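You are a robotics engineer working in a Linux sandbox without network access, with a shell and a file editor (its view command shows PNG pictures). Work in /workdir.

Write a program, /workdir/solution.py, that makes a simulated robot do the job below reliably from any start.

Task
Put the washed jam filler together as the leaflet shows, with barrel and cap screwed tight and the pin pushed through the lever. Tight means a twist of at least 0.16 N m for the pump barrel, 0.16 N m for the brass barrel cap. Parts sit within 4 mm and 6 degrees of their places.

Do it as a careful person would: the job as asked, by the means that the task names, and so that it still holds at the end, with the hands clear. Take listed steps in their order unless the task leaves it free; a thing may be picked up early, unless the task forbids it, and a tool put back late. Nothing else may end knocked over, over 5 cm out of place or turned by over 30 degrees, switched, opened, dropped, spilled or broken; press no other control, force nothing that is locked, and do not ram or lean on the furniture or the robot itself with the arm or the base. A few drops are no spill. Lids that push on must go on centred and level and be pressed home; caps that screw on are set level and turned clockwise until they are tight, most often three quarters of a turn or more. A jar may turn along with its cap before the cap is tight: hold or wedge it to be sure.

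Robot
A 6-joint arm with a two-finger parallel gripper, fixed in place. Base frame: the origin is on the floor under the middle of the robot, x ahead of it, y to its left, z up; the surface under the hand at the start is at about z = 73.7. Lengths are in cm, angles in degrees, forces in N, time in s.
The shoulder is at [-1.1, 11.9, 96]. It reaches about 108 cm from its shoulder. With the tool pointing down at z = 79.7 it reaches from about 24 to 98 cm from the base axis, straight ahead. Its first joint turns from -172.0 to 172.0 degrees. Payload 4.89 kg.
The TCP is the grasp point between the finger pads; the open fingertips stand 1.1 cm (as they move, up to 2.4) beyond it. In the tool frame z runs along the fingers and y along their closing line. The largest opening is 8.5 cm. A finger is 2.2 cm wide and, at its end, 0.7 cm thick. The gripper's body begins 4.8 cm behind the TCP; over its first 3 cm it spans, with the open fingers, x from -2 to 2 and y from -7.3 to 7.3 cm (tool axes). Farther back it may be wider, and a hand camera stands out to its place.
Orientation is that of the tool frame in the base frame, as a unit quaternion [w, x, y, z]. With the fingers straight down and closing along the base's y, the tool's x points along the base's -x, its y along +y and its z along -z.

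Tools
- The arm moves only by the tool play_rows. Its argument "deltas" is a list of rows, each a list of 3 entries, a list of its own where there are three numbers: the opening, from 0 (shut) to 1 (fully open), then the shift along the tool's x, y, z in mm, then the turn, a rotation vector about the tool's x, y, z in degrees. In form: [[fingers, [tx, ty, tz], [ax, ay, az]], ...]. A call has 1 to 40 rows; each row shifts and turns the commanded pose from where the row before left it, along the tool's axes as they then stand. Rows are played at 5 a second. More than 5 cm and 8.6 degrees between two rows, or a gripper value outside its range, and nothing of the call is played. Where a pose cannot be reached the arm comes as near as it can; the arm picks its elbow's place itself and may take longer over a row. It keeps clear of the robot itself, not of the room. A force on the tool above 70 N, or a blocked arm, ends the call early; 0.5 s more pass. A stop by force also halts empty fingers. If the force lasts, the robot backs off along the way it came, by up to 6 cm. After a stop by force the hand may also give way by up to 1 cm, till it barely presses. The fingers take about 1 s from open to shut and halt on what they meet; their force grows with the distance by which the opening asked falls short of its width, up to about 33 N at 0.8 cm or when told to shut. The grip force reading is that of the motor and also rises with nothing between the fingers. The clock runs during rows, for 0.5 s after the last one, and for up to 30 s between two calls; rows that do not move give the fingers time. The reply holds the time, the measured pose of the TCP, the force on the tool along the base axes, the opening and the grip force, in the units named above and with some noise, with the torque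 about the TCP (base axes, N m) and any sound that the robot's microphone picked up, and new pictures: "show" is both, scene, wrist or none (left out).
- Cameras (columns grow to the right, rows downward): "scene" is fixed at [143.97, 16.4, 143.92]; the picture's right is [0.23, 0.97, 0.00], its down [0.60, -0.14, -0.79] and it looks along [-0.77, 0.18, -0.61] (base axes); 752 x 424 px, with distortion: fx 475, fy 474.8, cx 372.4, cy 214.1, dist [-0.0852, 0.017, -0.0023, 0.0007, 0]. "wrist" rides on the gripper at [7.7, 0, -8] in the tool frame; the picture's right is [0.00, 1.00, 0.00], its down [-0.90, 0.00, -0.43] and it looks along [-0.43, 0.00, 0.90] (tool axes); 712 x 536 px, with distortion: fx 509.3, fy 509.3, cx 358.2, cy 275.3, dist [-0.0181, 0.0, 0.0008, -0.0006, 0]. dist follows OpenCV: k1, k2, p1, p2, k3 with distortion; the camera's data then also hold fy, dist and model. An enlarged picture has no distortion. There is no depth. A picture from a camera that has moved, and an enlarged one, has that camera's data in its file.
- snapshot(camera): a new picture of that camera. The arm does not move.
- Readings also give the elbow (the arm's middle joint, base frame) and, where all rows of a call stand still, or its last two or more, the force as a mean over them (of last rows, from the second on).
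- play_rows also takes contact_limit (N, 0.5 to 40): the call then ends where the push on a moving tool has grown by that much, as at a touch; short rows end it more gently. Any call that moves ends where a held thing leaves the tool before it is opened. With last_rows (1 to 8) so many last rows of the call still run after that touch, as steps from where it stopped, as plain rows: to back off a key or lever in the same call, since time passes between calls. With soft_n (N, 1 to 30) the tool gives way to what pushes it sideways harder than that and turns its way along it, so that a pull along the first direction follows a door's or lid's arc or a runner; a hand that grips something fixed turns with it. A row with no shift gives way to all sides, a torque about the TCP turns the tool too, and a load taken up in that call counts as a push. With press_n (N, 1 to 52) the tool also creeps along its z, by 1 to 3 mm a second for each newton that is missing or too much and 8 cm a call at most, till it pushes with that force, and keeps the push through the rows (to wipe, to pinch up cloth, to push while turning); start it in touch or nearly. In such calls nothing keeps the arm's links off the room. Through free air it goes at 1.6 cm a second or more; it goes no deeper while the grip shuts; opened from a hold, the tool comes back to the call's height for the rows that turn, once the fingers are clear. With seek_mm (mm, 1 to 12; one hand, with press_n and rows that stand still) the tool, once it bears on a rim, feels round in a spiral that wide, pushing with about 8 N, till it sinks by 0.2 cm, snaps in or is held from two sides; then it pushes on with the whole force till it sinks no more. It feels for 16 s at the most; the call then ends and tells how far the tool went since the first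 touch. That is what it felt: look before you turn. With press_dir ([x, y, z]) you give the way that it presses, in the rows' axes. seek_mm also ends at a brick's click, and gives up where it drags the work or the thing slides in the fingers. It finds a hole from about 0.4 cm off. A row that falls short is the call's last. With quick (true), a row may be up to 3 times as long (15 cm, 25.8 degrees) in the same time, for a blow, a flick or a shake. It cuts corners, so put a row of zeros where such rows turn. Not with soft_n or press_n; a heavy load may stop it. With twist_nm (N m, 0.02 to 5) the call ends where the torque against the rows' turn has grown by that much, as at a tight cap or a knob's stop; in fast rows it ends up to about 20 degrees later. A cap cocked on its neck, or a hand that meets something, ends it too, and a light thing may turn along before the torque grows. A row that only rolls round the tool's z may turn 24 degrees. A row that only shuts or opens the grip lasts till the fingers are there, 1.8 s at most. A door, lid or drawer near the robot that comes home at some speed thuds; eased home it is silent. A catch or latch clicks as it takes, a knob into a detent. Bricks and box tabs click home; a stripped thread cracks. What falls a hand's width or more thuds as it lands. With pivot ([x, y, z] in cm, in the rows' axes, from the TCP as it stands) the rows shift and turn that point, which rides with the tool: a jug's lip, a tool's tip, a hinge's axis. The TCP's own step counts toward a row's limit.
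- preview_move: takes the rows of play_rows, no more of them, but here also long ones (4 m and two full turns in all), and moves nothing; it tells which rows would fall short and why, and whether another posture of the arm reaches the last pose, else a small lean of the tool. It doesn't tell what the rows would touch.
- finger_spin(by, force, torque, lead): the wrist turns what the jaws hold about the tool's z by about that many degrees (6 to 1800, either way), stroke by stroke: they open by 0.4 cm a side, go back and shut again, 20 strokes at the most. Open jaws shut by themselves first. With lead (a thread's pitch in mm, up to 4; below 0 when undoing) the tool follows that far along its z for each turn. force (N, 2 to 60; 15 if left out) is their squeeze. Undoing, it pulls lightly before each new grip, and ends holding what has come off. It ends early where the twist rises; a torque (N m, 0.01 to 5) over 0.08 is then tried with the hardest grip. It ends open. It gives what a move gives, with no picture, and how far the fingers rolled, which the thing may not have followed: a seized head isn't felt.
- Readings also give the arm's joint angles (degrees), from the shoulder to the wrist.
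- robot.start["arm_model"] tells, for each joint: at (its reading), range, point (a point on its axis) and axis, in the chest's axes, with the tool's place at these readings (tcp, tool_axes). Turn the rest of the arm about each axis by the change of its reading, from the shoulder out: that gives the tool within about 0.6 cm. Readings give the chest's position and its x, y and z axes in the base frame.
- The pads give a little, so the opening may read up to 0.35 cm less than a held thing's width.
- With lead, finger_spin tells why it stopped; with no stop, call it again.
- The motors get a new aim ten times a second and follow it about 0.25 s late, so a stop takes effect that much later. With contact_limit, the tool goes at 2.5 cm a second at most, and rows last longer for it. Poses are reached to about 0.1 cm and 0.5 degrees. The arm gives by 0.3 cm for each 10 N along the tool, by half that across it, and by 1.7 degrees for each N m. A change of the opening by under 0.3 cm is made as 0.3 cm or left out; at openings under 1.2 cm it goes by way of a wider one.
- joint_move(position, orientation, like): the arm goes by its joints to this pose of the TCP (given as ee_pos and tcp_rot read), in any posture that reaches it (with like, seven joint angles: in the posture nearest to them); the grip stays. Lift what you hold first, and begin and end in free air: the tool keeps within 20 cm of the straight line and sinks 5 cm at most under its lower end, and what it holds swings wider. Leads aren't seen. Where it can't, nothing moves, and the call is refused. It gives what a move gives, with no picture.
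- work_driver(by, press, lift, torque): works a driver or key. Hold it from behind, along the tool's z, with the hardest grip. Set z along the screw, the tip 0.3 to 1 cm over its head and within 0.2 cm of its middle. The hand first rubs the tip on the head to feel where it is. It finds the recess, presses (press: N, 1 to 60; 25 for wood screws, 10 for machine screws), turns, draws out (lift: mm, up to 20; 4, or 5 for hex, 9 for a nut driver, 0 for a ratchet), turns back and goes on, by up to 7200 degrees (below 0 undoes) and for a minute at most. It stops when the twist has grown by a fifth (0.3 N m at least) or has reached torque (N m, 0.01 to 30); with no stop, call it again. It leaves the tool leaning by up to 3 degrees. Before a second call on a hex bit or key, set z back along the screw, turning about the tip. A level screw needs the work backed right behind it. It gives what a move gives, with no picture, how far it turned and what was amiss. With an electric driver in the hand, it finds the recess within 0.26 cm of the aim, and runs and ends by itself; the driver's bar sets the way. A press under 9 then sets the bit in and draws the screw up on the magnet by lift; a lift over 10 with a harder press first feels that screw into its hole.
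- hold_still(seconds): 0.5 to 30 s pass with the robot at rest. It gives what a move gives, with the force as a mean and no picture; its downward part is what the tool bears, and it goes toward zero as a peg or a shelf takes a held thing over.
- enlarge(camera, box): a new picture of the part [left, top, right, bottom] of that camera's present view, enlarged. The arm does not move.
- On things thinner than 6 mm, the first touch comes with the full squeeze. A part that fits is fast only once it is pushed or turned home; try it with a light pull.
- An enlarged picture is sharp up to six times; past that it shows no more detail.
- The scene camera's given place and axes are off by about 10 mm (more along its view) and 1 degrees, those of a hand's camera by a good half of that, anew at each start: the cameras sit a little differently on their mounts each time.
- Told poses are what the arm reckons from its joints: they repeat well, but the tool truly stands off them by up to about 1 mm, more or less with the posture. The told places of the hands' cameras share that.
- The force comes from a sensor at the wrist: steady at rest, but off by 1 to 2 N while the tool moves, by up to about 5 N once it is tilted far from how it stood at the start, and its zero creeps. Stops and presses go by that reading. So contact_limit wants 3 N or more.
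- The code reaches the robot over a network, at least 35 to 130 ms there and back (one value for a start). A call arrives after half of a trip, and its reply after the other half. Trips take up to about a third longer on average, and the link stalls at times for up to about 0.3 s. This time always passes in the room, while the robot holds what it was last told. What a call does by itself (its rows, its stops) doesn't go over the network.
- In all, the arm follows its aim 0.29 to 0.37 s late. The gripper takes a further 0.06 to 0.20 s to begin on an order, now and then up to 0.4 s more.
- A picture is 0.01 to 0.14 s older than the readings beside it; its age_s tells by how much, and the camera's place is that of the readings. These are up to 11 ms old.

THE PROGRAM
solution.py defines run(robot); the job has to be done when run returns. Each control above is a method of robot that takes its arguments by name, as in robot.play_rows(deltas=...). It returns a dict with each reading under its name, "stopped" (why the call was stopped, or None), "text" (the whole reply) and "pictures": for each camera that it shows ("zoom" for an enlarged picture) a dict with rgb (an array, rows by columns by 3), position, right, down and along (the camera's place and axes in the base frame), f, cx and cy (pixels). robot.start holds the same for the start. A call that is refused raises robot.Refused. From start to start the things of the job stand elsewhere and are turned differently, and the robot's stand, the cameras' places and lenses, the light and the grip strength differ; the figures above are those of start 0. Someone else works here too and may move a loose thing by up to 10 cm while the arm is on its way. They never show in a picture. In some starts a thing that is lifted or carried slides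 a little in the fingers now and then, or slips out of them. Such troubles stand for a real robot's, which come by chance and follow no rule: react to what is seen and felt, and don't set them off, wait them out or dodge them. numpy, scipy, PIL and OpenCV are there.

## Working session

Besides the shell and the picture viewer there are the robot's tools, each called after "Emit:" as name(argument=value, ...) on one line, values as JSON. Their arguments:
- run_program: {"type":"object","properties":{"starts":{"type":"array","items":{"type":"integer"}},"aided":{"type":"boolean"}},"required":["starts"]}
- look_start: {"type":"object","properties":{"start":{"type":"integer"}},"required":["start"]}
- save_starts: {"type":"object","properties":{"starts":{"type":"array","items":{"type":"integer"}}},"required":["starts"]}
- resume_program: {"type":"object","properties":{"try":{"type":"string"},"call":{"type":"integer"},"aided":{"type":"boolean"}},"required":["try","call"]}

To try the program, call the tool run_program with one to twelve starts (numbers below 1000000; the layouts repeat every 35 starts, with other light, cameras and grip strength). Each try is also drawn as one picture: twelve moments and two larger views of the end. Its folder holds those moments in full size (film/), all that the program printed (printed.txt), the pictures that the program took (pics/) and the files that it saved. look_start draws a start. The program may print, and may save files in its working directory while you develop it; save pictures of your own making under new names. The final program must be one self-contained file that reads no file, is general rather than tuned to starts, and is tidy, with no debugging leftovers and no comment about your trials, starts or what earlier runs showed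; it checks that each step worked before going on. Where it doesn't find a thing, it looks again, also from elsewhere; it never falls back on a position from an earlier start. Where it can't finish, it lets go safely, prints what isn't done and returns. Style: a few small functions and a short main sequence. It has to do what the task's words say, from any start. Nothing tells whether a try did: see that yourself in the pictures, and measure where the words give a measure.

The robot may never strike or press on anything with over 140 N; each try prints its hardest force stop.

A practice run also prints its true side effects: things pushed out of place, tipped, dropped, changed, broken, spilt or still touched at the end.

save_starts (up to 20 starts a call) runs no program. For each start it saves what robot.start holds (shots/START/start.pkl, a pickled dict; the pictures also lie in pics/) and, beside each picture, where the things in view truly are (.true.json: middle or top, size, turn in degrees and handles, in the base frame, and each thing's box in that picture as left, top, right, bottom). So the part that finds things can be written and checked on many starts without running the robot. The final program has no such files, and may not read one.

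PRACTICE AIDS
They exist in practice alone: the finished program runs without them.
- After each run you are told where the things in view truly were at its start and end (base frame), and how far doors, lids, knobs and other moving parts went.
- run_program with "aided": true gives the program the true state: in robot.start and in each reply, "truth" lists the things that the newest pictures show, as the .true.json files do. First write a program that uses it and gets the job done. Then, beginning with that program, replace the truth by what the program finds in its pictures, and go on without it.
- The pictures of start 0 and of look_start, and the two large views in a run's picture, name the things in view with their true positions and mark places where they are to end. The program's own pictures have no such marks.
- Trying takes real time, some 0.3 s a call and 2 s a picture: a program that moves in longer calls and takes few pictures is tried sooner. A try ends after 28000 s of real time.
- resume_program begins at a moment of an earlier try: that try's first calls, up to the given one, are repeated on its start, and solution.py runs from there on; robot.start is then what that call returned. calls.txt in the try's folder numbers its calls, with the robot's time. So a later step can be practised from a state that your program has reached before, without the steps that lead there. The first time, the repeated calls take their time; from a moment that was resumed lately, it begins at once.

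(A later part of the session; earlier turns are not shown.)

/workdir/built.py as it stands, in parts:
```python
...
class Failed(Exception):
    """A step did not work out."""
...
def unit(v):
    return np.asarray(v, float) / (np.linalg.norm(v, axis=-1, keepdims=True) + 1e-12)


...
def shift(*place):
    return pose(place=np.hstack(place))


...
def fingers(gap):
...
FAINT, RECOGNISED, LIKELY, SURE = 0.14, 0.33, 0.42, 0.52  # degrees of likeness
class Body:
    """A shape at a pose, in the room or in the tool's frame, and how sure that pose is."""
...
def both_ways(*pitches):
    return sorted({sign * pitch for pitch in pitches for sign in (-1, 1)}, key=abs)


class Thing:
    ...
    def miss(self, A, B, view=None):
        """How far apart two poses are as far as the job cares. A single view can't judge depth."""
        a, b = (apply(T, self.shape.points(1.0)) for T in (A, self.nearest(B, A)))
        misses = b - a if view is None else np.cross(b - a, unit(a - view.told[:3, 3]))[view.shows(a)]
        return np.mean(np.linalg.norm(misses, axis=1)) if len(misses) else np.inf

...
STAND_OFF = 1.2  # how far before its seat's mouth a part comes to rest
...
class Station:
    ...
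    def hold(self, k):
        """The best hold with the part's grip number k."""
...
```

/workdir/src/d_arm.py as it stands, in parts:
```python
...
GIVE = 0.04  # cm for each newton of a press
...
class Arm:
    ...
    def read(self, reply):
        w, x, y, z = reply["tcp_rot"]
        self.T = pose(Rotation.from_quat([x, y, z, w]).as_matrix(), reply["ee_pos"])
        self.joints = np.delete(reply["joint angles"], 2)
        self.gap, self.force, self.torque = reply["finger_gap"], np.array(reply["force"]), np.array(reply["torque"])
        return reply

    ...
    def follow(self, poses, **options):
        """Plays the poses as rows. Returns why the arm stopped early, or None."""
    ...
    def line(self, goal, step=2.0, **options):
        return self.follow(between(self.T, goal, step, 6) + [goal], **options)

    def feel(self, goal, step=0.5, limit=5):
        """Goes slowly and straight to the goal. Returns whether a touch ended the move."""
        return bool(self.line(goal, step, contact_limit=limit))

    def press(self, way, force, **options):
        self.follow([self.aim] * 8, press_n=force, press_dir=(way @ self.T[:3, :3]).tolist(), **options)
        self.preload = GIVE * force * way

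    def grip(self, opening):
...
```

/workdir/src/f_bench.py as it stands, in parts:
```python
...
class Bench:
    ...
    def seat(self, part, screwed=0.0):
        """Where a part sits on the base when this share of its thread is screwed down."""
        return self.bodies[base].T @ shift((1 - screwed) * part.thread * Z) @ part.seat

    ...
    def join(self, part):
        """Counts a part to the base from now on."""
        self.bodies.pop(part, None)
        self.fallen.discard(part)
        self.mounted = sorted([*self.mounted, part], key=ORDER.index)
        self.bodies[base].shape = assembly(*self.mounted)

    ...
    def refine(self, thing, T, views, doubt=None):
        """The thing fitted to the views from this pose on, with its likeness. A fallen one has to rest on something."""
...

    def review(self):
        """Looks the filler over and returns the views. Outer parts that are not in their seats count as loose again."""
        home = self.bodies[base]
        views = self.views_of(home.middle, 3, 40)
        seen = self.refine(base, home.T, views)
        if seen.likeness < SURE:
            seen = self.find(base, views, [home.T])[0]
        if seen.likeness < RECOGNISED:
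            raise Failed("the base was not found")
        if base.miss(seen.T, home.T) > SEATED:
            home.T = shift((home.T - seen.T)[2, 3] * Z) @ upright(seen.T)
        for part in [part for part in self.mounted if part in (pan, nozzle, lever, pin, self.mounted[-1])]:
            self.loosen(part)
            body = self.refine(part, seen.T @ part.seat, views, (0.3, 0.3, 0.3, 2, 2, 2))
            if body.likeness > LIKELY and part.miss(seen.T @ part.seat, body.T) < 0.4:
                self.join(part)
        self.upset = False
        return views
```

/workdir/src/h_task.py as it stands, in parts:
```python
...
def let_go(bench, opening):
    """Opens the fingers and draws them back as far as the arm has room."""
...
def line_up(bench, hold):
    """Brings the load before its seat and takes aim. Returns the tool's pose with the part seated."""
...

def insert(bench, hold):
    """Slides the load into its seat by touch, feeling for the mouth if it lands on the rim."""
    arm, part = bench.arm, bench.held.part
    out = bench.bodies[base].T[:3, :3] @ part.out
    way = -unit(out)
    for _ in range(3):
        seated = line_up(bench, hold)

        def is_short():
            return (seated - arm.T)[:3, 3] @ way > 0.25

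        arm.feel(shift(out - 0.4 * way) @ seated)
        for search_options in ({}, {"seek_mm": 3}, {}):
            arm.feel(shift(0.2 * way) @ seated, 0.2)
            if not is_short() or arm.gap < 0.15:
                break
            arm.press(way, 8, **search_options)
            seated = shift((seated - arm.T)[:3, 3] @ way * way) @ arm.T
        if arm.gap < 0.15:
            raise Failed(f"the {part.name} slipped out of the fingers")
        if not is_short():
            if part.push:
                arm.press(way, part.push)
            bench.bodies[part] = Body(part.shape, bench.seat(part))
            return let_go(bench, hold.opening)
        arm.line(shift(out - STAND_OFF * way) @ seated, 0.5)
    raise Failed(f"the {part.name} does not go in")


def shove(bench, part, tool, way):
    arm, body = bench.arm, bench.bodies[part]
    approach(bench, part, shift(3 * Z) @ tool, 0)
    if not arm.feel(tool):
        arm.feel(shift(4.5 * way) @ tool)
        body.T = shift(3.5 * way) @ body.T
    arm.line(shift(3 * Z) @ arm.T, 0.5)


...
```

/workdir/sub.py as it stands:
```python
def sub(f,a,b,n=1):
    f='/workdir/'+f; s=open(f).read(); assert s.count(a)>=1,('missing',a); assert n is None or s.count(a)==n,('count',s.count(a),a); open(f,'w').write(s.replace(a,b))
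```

```bash
cd /workdir && cat src/g_plan.py; cat exp/debug.py; cat exp/x_lever.py; cat exp/review2.py; cat exp/cases.py; cat build.sh sm.sh lg.sh
```

```text
# ---------------------------------------------------------------- choosing grips

Hold = collections.namedtuple("Hold", "cost tool opening grip")
Move = collections.namedtuple("Move", "cost taking leaving stopover")
BACK_OFF = 5.0  # how far before a grip the hand comes to rest
STAND_OFF = 1.2  # how far before its seat's mouth a part comes to rest
BRUSH = 0.12  # how much nearer the fingertips may come to the table than to other things


class Station:
    """A pose of a part, and the ways in which the hand can take or leave it there."""

    def __init__(self, bench, part, T, lift=3 * Z, count=None, rolls=(0,)):
        self.bench, self.part, self.T, self.lift = bench, part, T, lift
        self.options, self.holds = collections.defaultdict(list), {}
        top, *others = bench.obstacles(part)
        sunk = np.clip(top.T[2, 3] - Body(part.shape, T).foot, 0, 0.25)  # the table is no higher than what lies on it
        self.others = [Body(TABLE, shift(-(sunk + BRUSH) * Z) @ top.T), *others]
        whims = [bench.whim() for _ in part.grips]
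        for same, roll, (k, grip) in itertools.product(part.equivalents(T), rolls, enumerate(part.grips[:count])):
            tool = same @ turn(Z, roll) @ grip.T
            joints = joints_for(tool) if tool[2, 2] < -0.4 else None
            if joints is not None:
                strain = (joints[5] / 170) ** 2 + ramp(joints[2], 35, 14) + ramp(abs(joints[4] - 90), 40, 70)
                self.options[k].append((grip.cost / 2 + (angle(tool[:3, 2], -Z) + abs(roll)) / 25 + strain + whims[k], tool))
        self.least = {k: min(ease for ease, _ in options) for k, options in self.options.items()}

    def tightness(self, tool, width, opening):
        """How near the hand comes to other things as it grips, lifts, and comes or goes empty."""
        stages = [(tool, width), (tool, opening, Body(self.part.shape, self.T)),
                  (shift(self.lift) @ tool, width), (tool @ shift(0, 0, -BACK_OFF), opening),
                  (shift(self.lift / 2) @ tool, width), (tool @ shift(0, 0, -2), opening)]
        cost = 0
        for place, gap, *itself in stages:
            joints = joints_for(place)
            gaps = [0] if joints is None else self.bench.gaps(joints, gap, self.others + itself)
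            if min(gaps) < 0.08:
                return np.inf
            cost = max(cost, 2 * np.sum(ramp(gaps, 1.2, 0) ** 4))
        return cost

    def hold(self, k):
        """The best hold with the part's grip number k."""
        if k not in self.holds:
            grip = self.part.grips[k]
            best = Hold(np.inf, None, None, grip)
            for ease, tool in sorted(self.options[k], key=lambda option: option[0]):
                for slack, risk in ((2.0, 0), (1.2, 0.3), (0.7, 0.8)):
                    if ease + risk < best.cost - 0.3:
                        opening = min(max(grip.width + slack, 1.5), OPEN)
                        cost = ease + risk + self.tightness(tool, grip.width, opening)
                        best = Hold(cost, tool, opening, grip) if cost < best.cost else best
            self.holds[k] = best
        return self.holds[k]

    def usable(self):
        return any(self.hold(k).cost < np.inf for k in sorted(self.least, key=self.least.get))

    def move_to(self, goal, limit=50):
        """The cost and the two holds of the best move to another station, if it costs under the limit."""
        best = (np.inf, None, None)
        for least, k in sorted((self.least[k] + goal.least[k], k) for k in self.least if k in goal.least):
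            if least < limit - 0.5 and self.least[k] + goal.hold(k).cost < limit:
                cost = self.hold(k).cost + goal.hold(k).cost
                if cost < limit:
                    limit, best = cost, (cost, self.hold(k), goal.hold(k))
        return best


def unhandiness(bench, part, places):
    """How cramped, near the table's edge or hard to reach each place is for a part."""
    inside = np.min(TABLE_HALF - np.abs(apply(inv(bench.bodies[table].T), places)[:, :2]), axis=1)
    room = np.minimum(inside, bench.distance(places, part))
    stretch = np.abs(np.linalg.norm((places - SHOULDER)[:, :2], axis=1) - 68)
    return np.maximum(0, 12 - room) + np.maximum(0, stretch - 10) / 3 + 99 * (room < part.shape.radius + 0.5)


def free_spots(bench, part):
    """Places on the table with room round them, the handiest first."""
    places = bench.ground(3)
    cost = unhandiness(bench, part, places) + np.linalg.norm(places - bench.bodies[part].middle, axis=1) / 12
    for _ in range(4):
        best = np.argmin(cost)
        if cost[best] < 99:
            yield places[best]
        cost[np.linalg.norm(places - places[best], axis=1) < 10] = 99


def is_clear(bench, part, tool, way, margin):
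    """Whether the shut hand can come down to this pose, go this way and rise, touching nothing but the part."""
    postures = [joints_for(shift(move) @ tool) for move in (3 * Z, 0 * Z, way / 2, way, way + 3 * Z)]
    return all(q is not None and min(bench.gaps(q, 0, bench.obstacles(part))) > margin for q in postures)


def shoving_stroke(bench, part):
    """Where the shut fingertips come down beside a part that can't be gripped, and which way they shove it."""
    body = bench.bodies[part]
    points, ways = apply(body.T, part.shape.points(0.7)), np.array([heading(a) for a in range(0, 360, 10)])
    outward = unit((body.middle - SHOULDER) * [1, 1, 0])
    axes = [-Z] + [apply(turn(Z, aside), slant * outward) - Z for slant in (0.25, 0.4, 0.7) for aside in both_ways(0, 45)]
    for way in ways[np.argsort(unhandiness(bench, part, body.middle + 4 * ways) + [bench.whim() for _ in ways])[:22]]:
        if bench.distance(np.vstack([points + 0.4 * Z + step * way for step in (1, 2, 3, 4)]), part).min() < -0.15:
            continue
        in_line = points[np.abs((points - body.middle) @ np.cross(Z, way)) < 1.5]
        behind = body.middle + (np.min((in_line - body.middle) @ way) - 2) * way
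        for axis, yaw in itertools.product(axes, range(0, 360, 45)):
            tool = frame(behind, axis, apply(turn(Z, yaw), way)) @ shift(0, 0, -fingertip(0))
            tool = shift((max(body.foot, bench.bodies[table].T[2, 3]) + 0.3 - Body(fingers(0), tool).foot) * Z) @ tool
            if is_clear(bench, part, tool, 4.5 * way, 0.2) and min(bench.gaps(joints_for(tool), 0, [body])) > 0.2:
                return tool, way
    return None


def lies_flat(part, T):
    """Whether this is the lever with its eye's hole upright. The fingers can't take it by its cheeks then."""
    return part is lever and abs(T[2, 1]) > 0.7


def rolling_stroke(bench, T):
    """Where the shut fingertips press on the flat lever's handle, and which way they roll it onto its edge."""
    handle, along = apply(T, 13.2 * Z), unit(T[:3, 2] * [1, 1, 0])
    for side, flip in itertools.product((1, -1), repeat=2):
        way = side * np.cross(Z, along)
        tool = frame(handle - 0.7 * way + (0.97 + fingertip(0)) * Z, -Z, flip * along)
        swept = np.vstack([apply(T, LEVER.points(1.0)) + step * way for step in (0, 1.5, 3)])
        if is_clear(bench, lever, tool, 3 * way, 1) and bench.distance(swept, lever).min() > 1:
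            return tool, way
    return None


def plan_move(bench, part):
    """Holds to take the part and to leave it, and the pose to set it down in if it needs a new grip first."""
    out = bench.bodies[base].T[:3, :3] @ (part.out + STAND_OFF * unit(part.out))
    start = Station(bench, part, bench.bodies[part].T, rolls={lever: both_ways(0, 8, 16), pin: [0, 5]}.get(part, [0]))
    seat = Station(bench, part, bench.seat(part), out, part.seating)
    if not (start.usable() and seat.usable()):
        return None
    best = Move(*start.move_to(seat), None)
    for spot in free_spots(bench, part):
        if best.cost < 8 or best.stopover is not None:
            break
        stops = [Station(bench, part, shift(spot) @ turn(Z, yaw) @ rest) for rest in part.rests
                 for yaw in ([0] if part.is_round(rest) else range(0, 360, 45))]
        onward = {stop: 4 + (stop.move_to(seat)[0] if not lies_flat(part, stop.T) else 9 if rolling_stroke(bench, stop.T) else np.inf)
                  for stop in stops}
        for _ in range(3):
            for stop in sorted(stops, key=onward.get):
                cost, taking, leaving = start.move_to(stop, min(best.cost, 50) - onward[stop])
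                if taking:
                    best = Move(cost + onward[stop], taking, leaving, stop.T)
            if best.taking:
                break
            onward = {stop: min(onward[stop], *(4 + stop.move_to(via, 50 - onward[via])[0] + onward[via] for via in stops))
                      for stop in stops}
    return best if best.taking else None


def leaflet_holds(bench, T):
    """Holds to take the leaflet and to leave it at this pose."""
    return Station(bench, leaflet, bench.bodies[leaflet].T, 0 * Z).move_to(Station(bench, leaflet, T, 0 * Z))[1:]


def leaflet_aside(bench, part):
    """A near pose of the leaflet in which it leaves the arm more room to move the part, or None."""
    body = bench.bodies.pop(leaflet)
    move = plan_move(bench, part)
    bench.bodies[leaflet] = body

    def cost(T):
        holds = [move.taking] + [move.leaving] * (move.stopover is None)
        room = min(min(bench.gaps(joints_for(hold.tool), hold.opening, [Body(LEAFLET, T)])) for hold in holds)
        return apart(T, body.T)[0] - 8 * room

    poses = [body.T @ shift(x, y, 0) for x in range(-24, 25, 2) for y in (0, -3, -6, -9)] if move else []
    for T in itertools.takewhile(lambda T: apart(T, body.T)[0] > 1, sorted(poses, key=cost)):
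        path = np.vstack([apply(P, LEAFLET.points(2.0)) for P in between(body.T, T, 3, 5)])
        on_table = np.all(np.abs((inv(bench.bodies[table].T) @ T)[:2, 3]) < TABLE_HALF - 5)
        if on_table and bench.distance(path, leaflet).min() > 1 and all(leaflet_holds(bench, T)):
            return T
    return None


# ======== development only
import pickle, traceback, time
np.set_printoptions(precision=2, suppress=True, linewidth=200)
_out = open('log.txt', 'w'); _print = print
def print(*a, **k):
    _print(*a, **k, file=_out, flush=True)
    if str(a[0]).startswith(('Stopped', 'Not ', 'The jam')): _print(*a)
NAME = {v: k for k, v in list(globals().items()) if isinstance(v, Thing)}
class Spy:
    def __init__(s, r): s.r = r; s.start = r.start; s.Refused = r.Refused; s.n = 0; s.truth = {}
    def __getattr__(s, name):
        def f(**kw):
            r = getattr(s.r, name)(**kw); s.n += 1; s.last = r
            for t in r.get('truth', []): s.truth[t['name']] = t
            o = {k: (np.round(v, 2).tolist()) for k, v in kw.items() if k not in ('deltas', 'camera', 'box', 'show')}
            extra = [l for l in r['text'].split('\n') if l.split(':')[0] not in ('time_s','ee_pos','tcp_rot','force','torque','finger_gap','grip_force','joint angles','elbow','chest position','chest axes','mean force','truth','stops so far','hardest press of base, trunk or arm so far',"joints allow a turn about the tool's z of")]
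            if name != 'enlarge' and 'ee_pos' in r:
                print(f"  #{s.n} t{r['time_s']:.0f} {name[:4]}{len(kw.get('deltas', []))} {o or ''} p{r['ee_pos']} F{r.get('mean force', r['force'])} M{r['torque']} g{r['finger_gap']}/{r['grip_force']}", ' '.join(extra)[:260])
            return r
        return f
LOG = []; MARK = {}
def wrap(owner, name, after=None, before=None):
    g = owner if isinstance(owner, dict) else None
    f = g[name] if g else getattr(owner, name)
    def w(*a, **k):
        b = before(*a, **k) if before else None
        t = time.process_time(); r = f(*a, **k); w.t = time.process_time() - t
        if after: after(r, b, w.t, *a, **k)
        return r
    g.__setitem__(name, w) if g else setattr(owner, name, w)
def ps(T): return f"{T[:3,3]} z{T[:3,2]} x{T[:3,0]}"
def state(b): return dict(camera=b.camera.T, bodies={NAME[k]: v.T for k, v in b.bodies.items()}, held=b.held and b.held.T, mounted=[NAME[k] for k in b.mounted])
def _look(v, _, t, b):
    n = b.arm.robot.n; LOG.append(dict(n=n, tool=v.tool, gap=b.arm.gap, part=CUR[0], truth=dict(b.arm.robot.truth), fallen=[NAME[k] for k in b.fallen], **state(b))); v.n = n; print(f'  #{n} look')
CUR = [None]
G = globals()
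wrap(Bench, 'look', _look)
TN=dict(pan='black drip pan',nozzle='filling nozzle',valve='red valve',spring='pump spring',barrel='pump barrel',piston='white piston',cap='brass barrel cap',lever='pump lever',pin='pivot pin',hopper='jam hopper',lid='orange hopper lid',base='jam filler base',leaflet='jam filler leaflet',rack='green drying rack',stand='green hopper stand')
def _tr(b, thing, body):
    t = b.arm.robot.truth.get(TN[NAME[thing]])
    return f"err {np.linalg.norm(body.middle - t['centre']):.1f}" if t else ''
wrap(Bench, 'find', lambda r, _, t, b, thing, views, *a: print(f' fit {NAME[thing]} {r[0].likeness:.2f} {r[0].middle} z{r[0].T[:3,2]}', [v.n for v in views], 'sifted' * views[0].sifted, _tr(b, thing, r[0]), [round(x.likeness, 2) for x in r[1:3]], f'{t:.0f}s'))
LAST = [None]
wrap(Bench, 'refine', lambda r, *a: LAST.__setitem__(0, r))
wrap(Bench, 'sees', lambda r, _, t, b, thing, *a: print(f' fit {NAME[thing]} {LAST[0].likeness:.2f} {LAST[0].middle} z{LAST[0].T[:3,2]} [{b.arm.robot.n}]', r, _tr(b, thing, b.bodies[thing])))
wrap(Bench, 'calibrate_on_base', lambda r, _, t, b, views, blend: print(' camera', b.camera.T[:3, 3], np.degrees(rotvec(b.camera.T)), 'hand', blend.hand[0].T[:3, 3], 'base', ps(b.bodies[base].T), [round(support(sight([b.bodies[base]], [v], .1, ())), 2) for v in views]))
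wrap(G, 'plan_move', lambda r, _, t, b, part: print(f' plan {t:.1f}s', *([f'cost {h.cost:.1f} open {h.opening:.1f} tilt {angle(h.tool[:3,2],-Z):.0f} q{joints_for(h.tool).round()}' for h in r[1:3]] + [r.taking.grip.T[:3, 3], 'stopover' if r.stopover is not None else ''] if r else ['NONE'])))
wrap(G, 'shoving_stroke', lambda r, _, t, b, part: print(' SHOVE', r and r[1]))
def _fit(r, old, t, bodies, views, *a, **k):
    b = bodies[0]
    if len(views) == 1 and 'free' not in k and len(b.shape.solids) > 9:
        print('   base', f'{r:.2f} moved', (b.T - old)[:3, 3])
wrap(G, 'fit', _fit, lambda bodies, *a, **k: bodies[0].T)
def _check(r, old, t, l, view):
    d = lambda e: f"{e[0]:.2f} {apply(e[1], l.shape.middle) - apply(old, l.shape.middle)} {np.degrees(rotvec(e[1] @ inv(old))).round(1)}"
    best = max(r[1:], key=lambda e: e[0]); print('   held', d(r[0]), 'SLID' if best[0] > r[0][0] else 'loose', d(best), f'{t:.1f}s')
wrap(Load, 'check', _check, lambda l, v: l.T)
def _mount(b, step, part):
    if step is not build_up_to: return
    CUR[0] = NAME[part]; print('==', NAME[part], 'after call', b.arm.robot.n); MARK[NAME[part]] = dict(n=b.arm.robot.n, **state(b)); pickle.dump(MARK, open('mark.pkl', 'wb'))
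wrap(G, 'persist', None, _mount)
wrap(G, 'advance', None, lambda b, part: CUR.__setitem__(0, NAME[part]))
REF = []
wrap(Bench, 'refine', lambda r, _, t, b, thing, T, *a: REF.append(f'{NAME[thing]} {r.likeness:.2f}/{thing.miss(T, r.T):.2f}'))
wrap(Bench, 'review', lambda r, old, t, b: print(' review', [v.n for v in r], *REF[:1], *REF[1:][-5:], *['LOOSE ' + NAME[p] for p in old if p not in b.mounted]), lambda b: REF.clear() or b.mounted)
_run = run
def run(robot):
    try: _run(Spy(robot))
    except Exception: print(traceback.format_exc()); _print(traceback.format_exc()[-200:])
    finally: pickle.dump(LOG, open('log.pkl', 'wb'))


def _run(robot):
    robot.start = robot.play_rows(deltas=[[0, [0, 0, 0], [0, 0, 0]]], show='both')
    arm = Arm(robot); arm.opening = 0
    home = shift(26.49 - arm.T[0, 3], 80.86 - arm.T[1, 3], 96.7 - arm.T[2, 3]) @ arm.T
    for dy in (-0.24, -0.18, -0.12, -0.06, 0, 0.06, 0.12, 0.18):
        print('PROBE', dy)
        arm.line(shift(0, dy, 0) @ home, 0.5)
        arm.feel(shift(0, dy, -1.4) @ home, 0.15, 3)
        arm.line(shift(0, dy, 0) @ home, 0.5)
    for force in (3, 4):
      for dy in (-0.3, 0.15):
        print('SEEK', force, dy)
        arm.line(shift(0, dy, 0) @ home, 0.5)
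        arm.feel(shift(0, dy, -2.8) @ home, 0.2, 3)
        arm.press(-Z, force, seek_mm=3)
        arm.line(shift(0, 0, 96.7 - arm.T[2, 3]) @ arm.T, 0.5)
# likeness of seated parts against axial start offsets, in recorded reviews
exec(open('/workdir/exp/cases.py').read())
for r in sys.argv[1:]:
    V,E=replay(r)
    for l in open(rundir(r)+'/log.txt'):
        if not l.startswith(' review'): continue
        ns=eval(re.findall(r'\[[^\]]*\]',l)[0]); e=E[ns[0]]
        if ns[0]>560 and '97' in r: break
        B=bench_of(r,e,V); views=[V[n] for n in ns]
        for p in e['mounted']: B.join(globals()[p])
        if not B.mounted: continue
        seen=B.refine(base,B.bodies[base].T,views); o=[]
        for part in [p for p in B.mounted if p is B.mounted[-1] or p is lever or p in (nozzle,pin,pan) and B.mounted[-1] is lid]:
            B.loosen(part); seat=seen.T@part.seat
            F=[B.refine(part,seat@shift(0,0,s),views,(.3,.3,.3,2,2,2)) for s in (0,-.7,.7,-1.4,1.4,-2.1,2.1)]
            F=[(f.likeness,part.miss(seat,f.T)) for f in F]
            near=max([f for f in F if f[1]<.4],default=(0,0)); far=max([f for f in F if f[1]>=.4],default=(0,0))
            o.append(f"{part.name} {F[0][0]:.2f}/{F[0][1]:.2f} n{near[0]:.2f}/{near[1]:.2f} f{far[0]:.2f}/{far[1]:.1f}"+' <<<'*int(far[0]>near[0]-.02))
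            B.join(part)
        print(r[4:],ns[0],' | '.join(o),flush=True)
        for n in ns: del V[n]
exec(open('/workdir/exp/crop.py').read())
import re
def fits(r,name=None):
    """logged finds: (name, likeness, middle, z, view numbers, err)"""
    out=[]
    for l in open(rundir(r)+'/log.txt'):
        if l.startswith(' fit '+(name or '')):
            m=re.findall(r'\[([^\]]*)\]',l); e=re.search(r'err ([\d.]+)',l)
            out.append((l.split()[1],float(l.split()[2]),np.array(m[0].split(),float),np.array(m[1].split(),float),[int(a) for a in m[2].split(',')],float(e.group(1)) if e else None))
    return out
cd /workdir && cat src/[a-z]_*.py $@ > solution.py && python3 -m py_compile solution.py && wc -l solution.py
# summary of runs: sm.sh 018
for r in /workdir/runs/$1_start*; do echo "## $(basename $r)"; grep -E "^==|DROP|LOOSE|leant|Not tidied|Setback|Failed|Stopped|SLID|seek_mm|stopover|NONE|ound:|Error" $r/log.txt | sed -E 's/ after call / /; s/^ *(#[0-9]+).*seek_mm.*g[0-9.]+\/[0-9.]+ /\1 SEEK /; s/^ plan.*(stopover|NONE).*/\1/; s/^ *(#[0-9]+).*leant.*up to ([0-9]+).*/\1 LEANT \2/; /it was dropped/d; s/^ *held.*SLID/SLID/; s/Setback: //; s/a move ended early .*held thing left.*/SLIP/; s/.*LOOSE/LOOSE/; s/is no longer where it was/gone/' | cut -c1-110 | uniq -c | sed -E 's/^ *1 //; s/^ *([0-9]+) /\1x /; s/== //' | tr '\n' '|'; echo; done
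# lg.sh run from [to]
sed -n "/$2/,/${3:-ZZZZ}/p" /workdir/runs/$1/log.txt | grep -v "look$" | sed -e "s/'contact_limit'/cl/; s/{'seconds': 0.5} //; s/, /,/g; s/'press_dir': [^]]*]//" | cut -c1-${W:-330}
```

```bash
cd /workdir && ls runs | tail -20; cat exp/ins.py; python3 exp/ins.py lever 023 025 | cut -c1-420
```

```text
022_start71
022_start76
022_start77
022_start78
022_start82
022_start84
023_start20
023_start21
023_start22
023_start23
023_start24
023_start25
023_start26
023_start27
025_start117
025_start46
025_start62
025_start97
026_start97
027_start97
# python3 exp/ins.py part runs... : the insertion's steps, as distance short of the seat
import sys,re,glob,numpy as np
part=sys.argv[1]; OUT=dict(lever=2.2,piston=2.3,spring=2,valve=1.2,pin=3.05,nozzle=2.2,hopper=1.4,lid=.7,pan=.4,cap=4.6,barrel=4.8)[part]
for pat in sys.argv[2:]:
  for d in sorted(glob.glob(f'runs/{pat}_start*')):
    L=open(d+'/log.txt').read().split('\n'); cur=None; o=None; plan=''
    for l in L:
        if l.startswith('=='): cur=l.split()[1]
        if cur!=part: continue
        if l.startswith(' plan') and 'NONE' not in l: plan=re.findall(r'tilt \d+',l)[1]+' '+re.findall(r'\[[^\]]*\]',l)[-1]
        if l.startswith('   held'): held=l.split(' loose')[0].split(' SLID')[0]
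        if l.startswith('   base'): o=[]; p0=None; continue
        m=re.search(r' p\[([^\]]*)\] F\[([^\]]*)\] M\[([^\]]*)\] g([\d.]+)/([\d.]+)',l)
        if o is not None and m:
            p,F=[np.array(m.group(k).split(','),float) for k in (1,2)]
            if '{' not in l: print(d[5:],plan,g,' '.join(o)); o=None; continue
            g=m.group(5)
            if p0 is None: p0,F0=p,F; continue
            o.append(('S' if 'seek' in l else 'P' if 'press' in l else '!' if 'stopped' in l else '')+f'{OUT+.4-np.linalg.norm(p-p0):.2f}/{np.linalg.norm(F-F0):.0f}N')
023_start20 tilt 0 [-2.04  0.    6.2 ] 23.7 !0.44/1N P0.38/8N !0.38/2N S-0.11/7N !-0.13/2N
023_start21 tilt 0 [-2.04  0.    6.2 ] 23.6 !0.38/1N P0.37/7N !0.37/0N S-0.07/7N 0.11/2N
023_start22 tilt 0 [-2.04  0.    6.2 ] 31.8 !1.75/1N P-0.10/3N -0.10/5N
023_start23 tilt 28 [-2.28  0.    5.87] 27.8 !0.09/1N
023_start24 tilt 0 [-2.04  0.    6.2 ] 23.4 !-0.07/1N
023_start25 tilt 14 [-1.99  0.    5.7 ] 24.0 !-0.04/2N
023_start26 tilt 0 [-2.04  0.    6.2 ] 41.1 !1.90/2N P1.83/6N !1.78/2N S-0.07/6N 0.08/0N
023_start27 tilt 28 [-2.03  0.    9.7 ] 41.7 !1.85/1N P1.05/4N !1.03/1N S-0.41/5N 0.08/1N
023_start27 tilt 14 [-1.99  0.    5.7 ] 41.5 !1.66/1N P1.08/6N !1.05/1N S-0.33/7N -0.31/3N
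025_start117 tilt 0 [-2.04  0.    6.2 ] 42.0 !1.82/0N P1.49/5N -0.05/4N
025_start46 tilt 0 [-2.04  0.    6.2 ] 40.7 !0.07/1N
025_start62 tilt 14 [-1.99  0.    9.7 ] 22.5 -0.07/4N
025_start97 tilt 14 [-1.99  0.    9.7 ] 25.8 -0.03/4N
```

```bash
cd /workdir && for r in runs/026* runs/027*; do echo $r; cat $r/log.txt | cut -c1-200 | head -70; done
```

```text
runs/026_start97
Traceback (most recent call last):
  File "solution.py", line 1938, in run
    try: _run(Spy(robot))
         ~~~~^^^^^^^^^^^^
  File "solution.py", line 1944, in _run
    robot.start = robot.play_rows(deltas=[[0, [0, 0, 0], [0, 0, 0]]], show='both')
                  ~~~~~~~~~~~~~~~^^^^^^^^^^^^^^^^^^^^^^^^^^^^^^^^^^^^^^^^^^^^^^^^^
  File "solution.py", line 1885, in f
    o = {k: (np.round(v, 2).tolist()) for k, v in kw.items() if k not in ('deltas', 'camera', 'box')}
             ~~~~~~~~^^^^^^
numpy._core._exceptions._UFuncNoLoopError: ufunc 'multiply' did not contain a loop with signature matching types (dtype('<U4'), dtype('float64')) -> None

runs/027_start97
  #1 t1030 play1  p[26.55, 80.94, 97.56] F[-0.33, -0.93, -1.19] M[0.08, 0.01, 0.05] g1.0/25.4 
PROBE -0.24
  #2 t1031 play3  p[26.53, 80.56, 96.69] F[-0.3, -0.9, -1.6] M[0.08, -0.02, 0.05] g1.0/25.5 
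  #3 t1033 play11 {'contact_limit': 3} p[26.5, 80.66, 96.04] F[-0.3, -0.9, -0.2] M[0.09, -0.02, 0.04] g1.0/25.8 stopped in row 7: the force on the tool changed by as much as was asked; the commanded p
  #4 t1034 play3  p[26.46, 80.66, 96.67] F[-0.6, -0.6, -1.2] M[0.03, -0.02, 0.01] g1.0/26.5 
PROBE -0.18
  #5 t1035 play2  p[26.49, 80.65, 96.73] F[-0.3, -1.0, -1.1] M[0.08, 0.01, 0.02] g1.0/26.5 
  #6 t1038 play11 {'contact_limit': 3} p[26.51, 80.68, 95.97] F[0.7, -0.9, -0.3] M[0.06, -0.05, 0.04] g1.0/25.9 stopped in row 8: the force on the tool changed by as much as was asked; the commanded p
  #7 t1039 play3  p[26.51, 80.66, 96.72] F[-0.5, -1.5, -1.4] M[0.17, -0.03, 0.07] g1.0/25.9 
PROBE -0.12
  #8 t1040 play2  p[26.45, 80.75, 96.67] F[-0.5, -1.3, -1.4] M[0.14, -0.03, 0.06] g1.0/25.9 
  #9 t1043 play11 {'contact_limit': 3} p[26.47, 80.77, 95.36] F[-0.5, -0.7, -0.6] M[0.07, 0.0, 0.05] g1.0/26.0 
  #10 t1044 play4  p[26.53, 80.72, 96.66] F[-0.7, -1.0, -1.6] M[0.1, -0.04, 0.06] g1.0/25.4 
PROBE -0.06
  #11 t1046 play2  p[26.45, 80.78, 96.71] F[-0.4, -1.5, -1.7] M[0.17, -0.03, 0.07] g1.0/25.8 
  #12 t1048 play11 {'contact_limit': 3} p[26.46, 80.79, 95.99] F[-0.7, -0.6, -0.6] M[0.05, -0.02, 0.06] g1.0/25.9 stopped in row 7: the force on the tool changed by as much as was asked; the commanded
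  #13 t1049 play3  p[26.46, 80.8, 96.73] F[0.2, -0.6, -1.8] M[0.03, 0.04, 0.03] g1.0/25.7 
PROBE 0
  #14 t1050 play2  p[26.52, 80.88, 96.68] F[-0.1, -0.6, -1.8] M[0.01, 0.01, 0.03] g1.0/25.6 
  #15 t1052 play11 {'contact_limit': 3} p[26.5, 80.81, 95.98] F[-0.2, -1.2, -0.3] M[0.12, -0.15, 0.06] g1.0/26.3 stopped in row 8: the force on the tool changed by as much as was asked; the commanded 
  #16 t1053 play3  p[26.43, 80.9, 96.64] F[0.4, -0.8, -1.2] M[0.09, 0.11, 0.01] g1.0/26.3 
PROBE 0.06
  #17 t1054 play2  p[26.58, 80.9, 96.73] F[-0.1, -0.7, -1.0] M[0.07, 0.05, 0.03] g1.0/26.3 
  #18 t1057 play11 {'contact_limit': 3} p[26.53, 80.85, 95.9] F[-0.5, -0.4, -0.1] M[0.01, -0.09, 0.02] g1.0/25.8 stopped in row 8: the force on the tool changed by as much as was asked; the commanded 
  #19 t1058 play3  p[26.49, 80.93, 96.71] F[-0.3, -0.5, -1.2] M[0.04, 0.01, 0.02] g1.0/26.0 
PROBE 0.12
  #20 t1059 play2  p[26.55, 80.98, 96.66] F[-0.3, -0.8, -1.6] M[0.07, 0.0, 0.03] g1.0/26.1 
  #21 t1061 play11 {'contact_limit': 3} p[26.47, 81.01, 95.97] F[0.4, -0.7, 0.1] M[0.04, -0.02, 0.04] g1.0/26.0 stopped in row 8: the force on the tool changed by as much as was asked; the commanded p
  #22 t1062 play3  p[26.46, 81.0, 96.72] F[-0.4, -0.9, -1.4] M[0.08, -0.02, 0.03] g1.0/25.8 
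PROBE 0.18
  #23 t1064 play2  p[26.46, 81.0, 96.71] F[-0.5, -0.9, -1.3] M[0.09, -0.04, 0.04] g1.0/25.9 
  #24 t1066 play11 {'contact_limit': 3} p[26.56, 80.96, 95.94] F[-0.4, -0.4, 0.5] M[0.0, -0.09, 0.04] g1.0/25.5 stopped in row 8: the force on the tool changed by as much as was asked; the commanded p
  #25 t1067 play3  p[26.43, 81.08, 96.7] F[0.4, -0.7, -1.4] M[0.05, 0.08, 0.02] g1.0/25.7 
SEEK 3 -0.3
  #26 t1068 play3  p[26.54, 80.56, 96.71] F[-0.1, -1.1, -0.5] M[0.13, 0.06, 0.05] g1.0/25.4 
  #27 t1070 play16 {'contact_limit': 3} p[26.52, 80.56, 95.89] F[-0.6, -1.2, -0.7] M[0.14, -0.12, 0.08] g1.0/25.8 stopped in row 7: the force on the tool changed by as much as was asked; the commanded
  #28 t1077 play8 {'press_n': 3, 'press_dir': [0.24, 0.0, 0.97], 'seek_mm': 3} p[26.4, 80.64, 93.98] F[-0.28, -0.73, 0.32] M[0.1, -0.09, 0.05] g1.0/25.5 the tool went since the first touch: [-0.13, 0.
  #29 t1079 play7  p[26.41, 80.62, 96.8] F[0.3, -1.2, -1.6] M[0.11, 0.08, 0.03] g1.0/25.4 
SEEK 3 0.15
  #30 t1080 play2  p[26.52, 81.01, 96.72] F[-0.6, -1.3, -1.1] M[0.15, -0.05, 0.06] g1.0/26.4 
  #31 t1082 play16 {'contact_limit': 3} p[26.51, 80.97, 95.69] F[-0.5, -0.8, -0.8] M[0.09, -0.05, 0.05] g1.0/26.0 stopped in row 8: the force on the tool changed by as much as was asked; the commanded
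  #32 t1090 play8 {'press_n': 3, 'press_dir': [0.24, 0.0, 0.97], 'seek_mm': 3} p[26.44, 80.75, 93.85] F[-0.15, -1.06, 0.66] M[0.03, 0.01, 0.06] g1.0/25.8 the tool went since the first touch: [-0.1, -0
  #33 t1092 play7  p[26.41, 80.77, 96.82] F[-0.7, -0.8, -1.9] M[0.08, -0.07, 0.02] g1.0/25.8 
SEEK 4 -0.3
  #34 t1093 play2  p[26.51, 80.57, 96.65] F[-0.3, -1.2, -1.0] M[0.14, 0.01, 0.05] g1.0/25.6 
  #35 t1096 play15 {'contact_limit': 3} p[26.51, 80.54, 95.27] F[-0.4, -0.8, -2.1] M[0.07, -0.03, 0.06] g1.0/26.1 stopped in row 10: the force on the tool changed by as much as was asked; the commande
  #36 t1101 play8 {'press_n': 4, 'press_dir': [0.24, 0.0, 0.97], 'seek_mm': 3} p[26.57, 80.53, 93.83] F[0.13, -0.8, 0.82] M[0.0, 0.07, 0.02] g1.0/25.1 the tool went since the first touch: [0.08, -0.05
  #37 t1103 play7  p[26.6, 80.51, 96.85] F[-0.5, -0.7, -1.6] M[0.06, -0.03, 0.06] g1.0/25.4 
SEEK 4 0.15
  #38 t1104 play3  p[26.51, 81.01, 96.66] F[-0.5, 0.0, -1.8] M[-0.01, -0.03, 0.06] g1.0/25.6 
  #39 t1107 play15 {'contact_limit': 3} p[26.5, 81.02, 94.89] F[0.0, -1.1, -0.1] M[0.11, -0.15, 0.05] g1.0/26.0 stopped in row 11: the force on the tool changed by as much as was asked; the commanded 
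  #40 t1113 play8 {'press_n': 4, 'press_dir': [0.24, 0.01, 0.97], 'seek_mm': 3} p[26.32, 80.87, 93.73] F[0.08, -1.01, 1.02] M[0.17, -0.01, 0.06] g1.0/25.3 the tool went since the first touch: [-0.18, 
  #41 t1115 play7  p[26.31, 80.88, 96.82] F[-0.4, -0.8, -1.7] M[0.08, -0.03, 0.03] g1.0/25.5 
```

```bash
cd /workdir && cp -r src /tmp/src_027 && python3 - <<'E'
from sub import sub
s=open('src/h_task.py').read()
a=s.index('def insert(bench, hold):'); b=s.index('def shove(')
new='''def shortfall(arm, goal, way):
    return (goal - arm.T)[:3, 3] @ way


def slide_in(arm, seated, way):
    """Slides the load into its seat, feeling for the mouth if it lands on the rim. Returns whether it is in."""
    for search_options in ({}, {"seek_mm": 3}, {}):
        arm.feel(shift(0.2 * way) @ seated, 0.2)
        if shortfall(arm, seated, way) < 0.25 or arm.gap < 0.15:
            break
        arm.press(way, 8, **search_options)
        seated = shift(shortfall(arm, seated, way) * way) @ arm.T
    return shortfall(arm, seated, way) < 0.25


def ease_in(arm, seated, way):
    """Tries the lever's eye on the fork, too lightly for it to swivel in the fingers. Returns whether it is in."""
    arm.feel(seated, 0.15, 3)
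    if shortfall(arm, seated, way) < 1.3:
        arm.feel(shift(0.2 * way) @ seated, 0.2)
    return shortfall(arm, seated, way) < 0.6


def insert(bench, hold):
    """Leaves the load in its seat. Each try takes aim afresh, and the lever is tried ever farther to both sides."""
    arm, part, axes = bench.arm, bench.held.part, bench.bodies[base].T[:3, :3]
    enter, nudges = (ease_in, 2 * both_ways(0, 0.07, 0.12, 0.18)) if part is lever else (slide_in, [0, 0, 0])
    way, depth = -axes @ unit(part.out), np.linalg.norm(part.out)
    for nudge in nudges:
        seated = shift(nudge * axes @ Y) @ line_up(bench, hold)
        arm.feel(shift(-(depth + 0.4) * way) @ seated)
        is_in = enter(arm, seated, way)
        if arm.gap < 0.15:
            raise Failed(f"the {part.name} slipped out of the fingers")
        if is_in:
            if part.push:
                arm.press(way, part.push)
            bench.bodies[part] = Body(part.shape, bench.seat(part))
            return let_go(bench, hold.opening)
        arm.line(shift((shortfall(arm, seated, way) - depth - STAND_OFF) * way) @ arm.T, 0.5)
    raise Failed(f"the {part.name} does not go in")


'''
open('src/h_task.py','w').write(s[:a]+new+s[b:])
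sub('src/d_arm.py','''        self.follow([self.aim] * 8, press_n=force, press_dir=(way @ self.T[:3, :3]).tolist(), **options)
        self.preload = GIVE * force * way
''','''        if not self.follow([self.aim] * 8, press_n=force, press_dir=(way @ self.T[:3, :3]).tolist(), **options):
            self.preload = GIVE * force * way
''')
sub('src/f_bench.py','''            body = self.refine(part, seen.T @ part.seat, views, (0.3, 0.3, 0.3, 2, 2, 2))
            if body.likeness > LIKELY and part.miss(seen.T @ part.seat, body.T) < 0.4:
                self.join(part)
''','''            if self.is_at(part, seen.T @ part.seat, views):
                self.join(part)
''')
sub('src/f_bench.py','''    def review(self):
''','''    def is_at(self, part, seat, views):
        """Whether the views show the part in its seat, and not shifted along its axis. A pinned lever has some play."""
        found = [self.refine(part, seat @ shift(0, 0, s), views, (0.3, 0.3, 0.3, 2, 2, 2)) for s in both_ways(0, 0.7, 1.4, 2.1)]
        best = max(found, key=lambda body: body.likeness - 0.03 * part.miss(seat, body.T))
        return best.likeness > LIKELY and part.miss(seat, best.T) < (0.7 if part is lever and pin in self.mounted else 0.4)

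    def review(self):
''')
E
grep -h "seek_mm" runs/02[0-5]_*/log.txt | sed -E 's/.*g[0-9.]+\/[0-9.]+ //' | sed -E 's/[-0-9.]+/N/g' | sort | uniq -c | cut -c1-330; grep -h "press_n" runs/02[0-5]_*/log.txt | grep -v seek | grep -v twist | sed -E 's/.*g[0-9.]+\/[0-9.]+ //' | sed -E 's/[-0-9.]+/N/g' | sort | uniq -c | cut -c1-330
```

```text
      9 the tool went since the first touch: [N, N, N]
     21 the tool went since the first touch: [N, N, N] stopped in row N: it sank and bears again, or is held from two sides; the commanded pose is now the measured one
    159 
```

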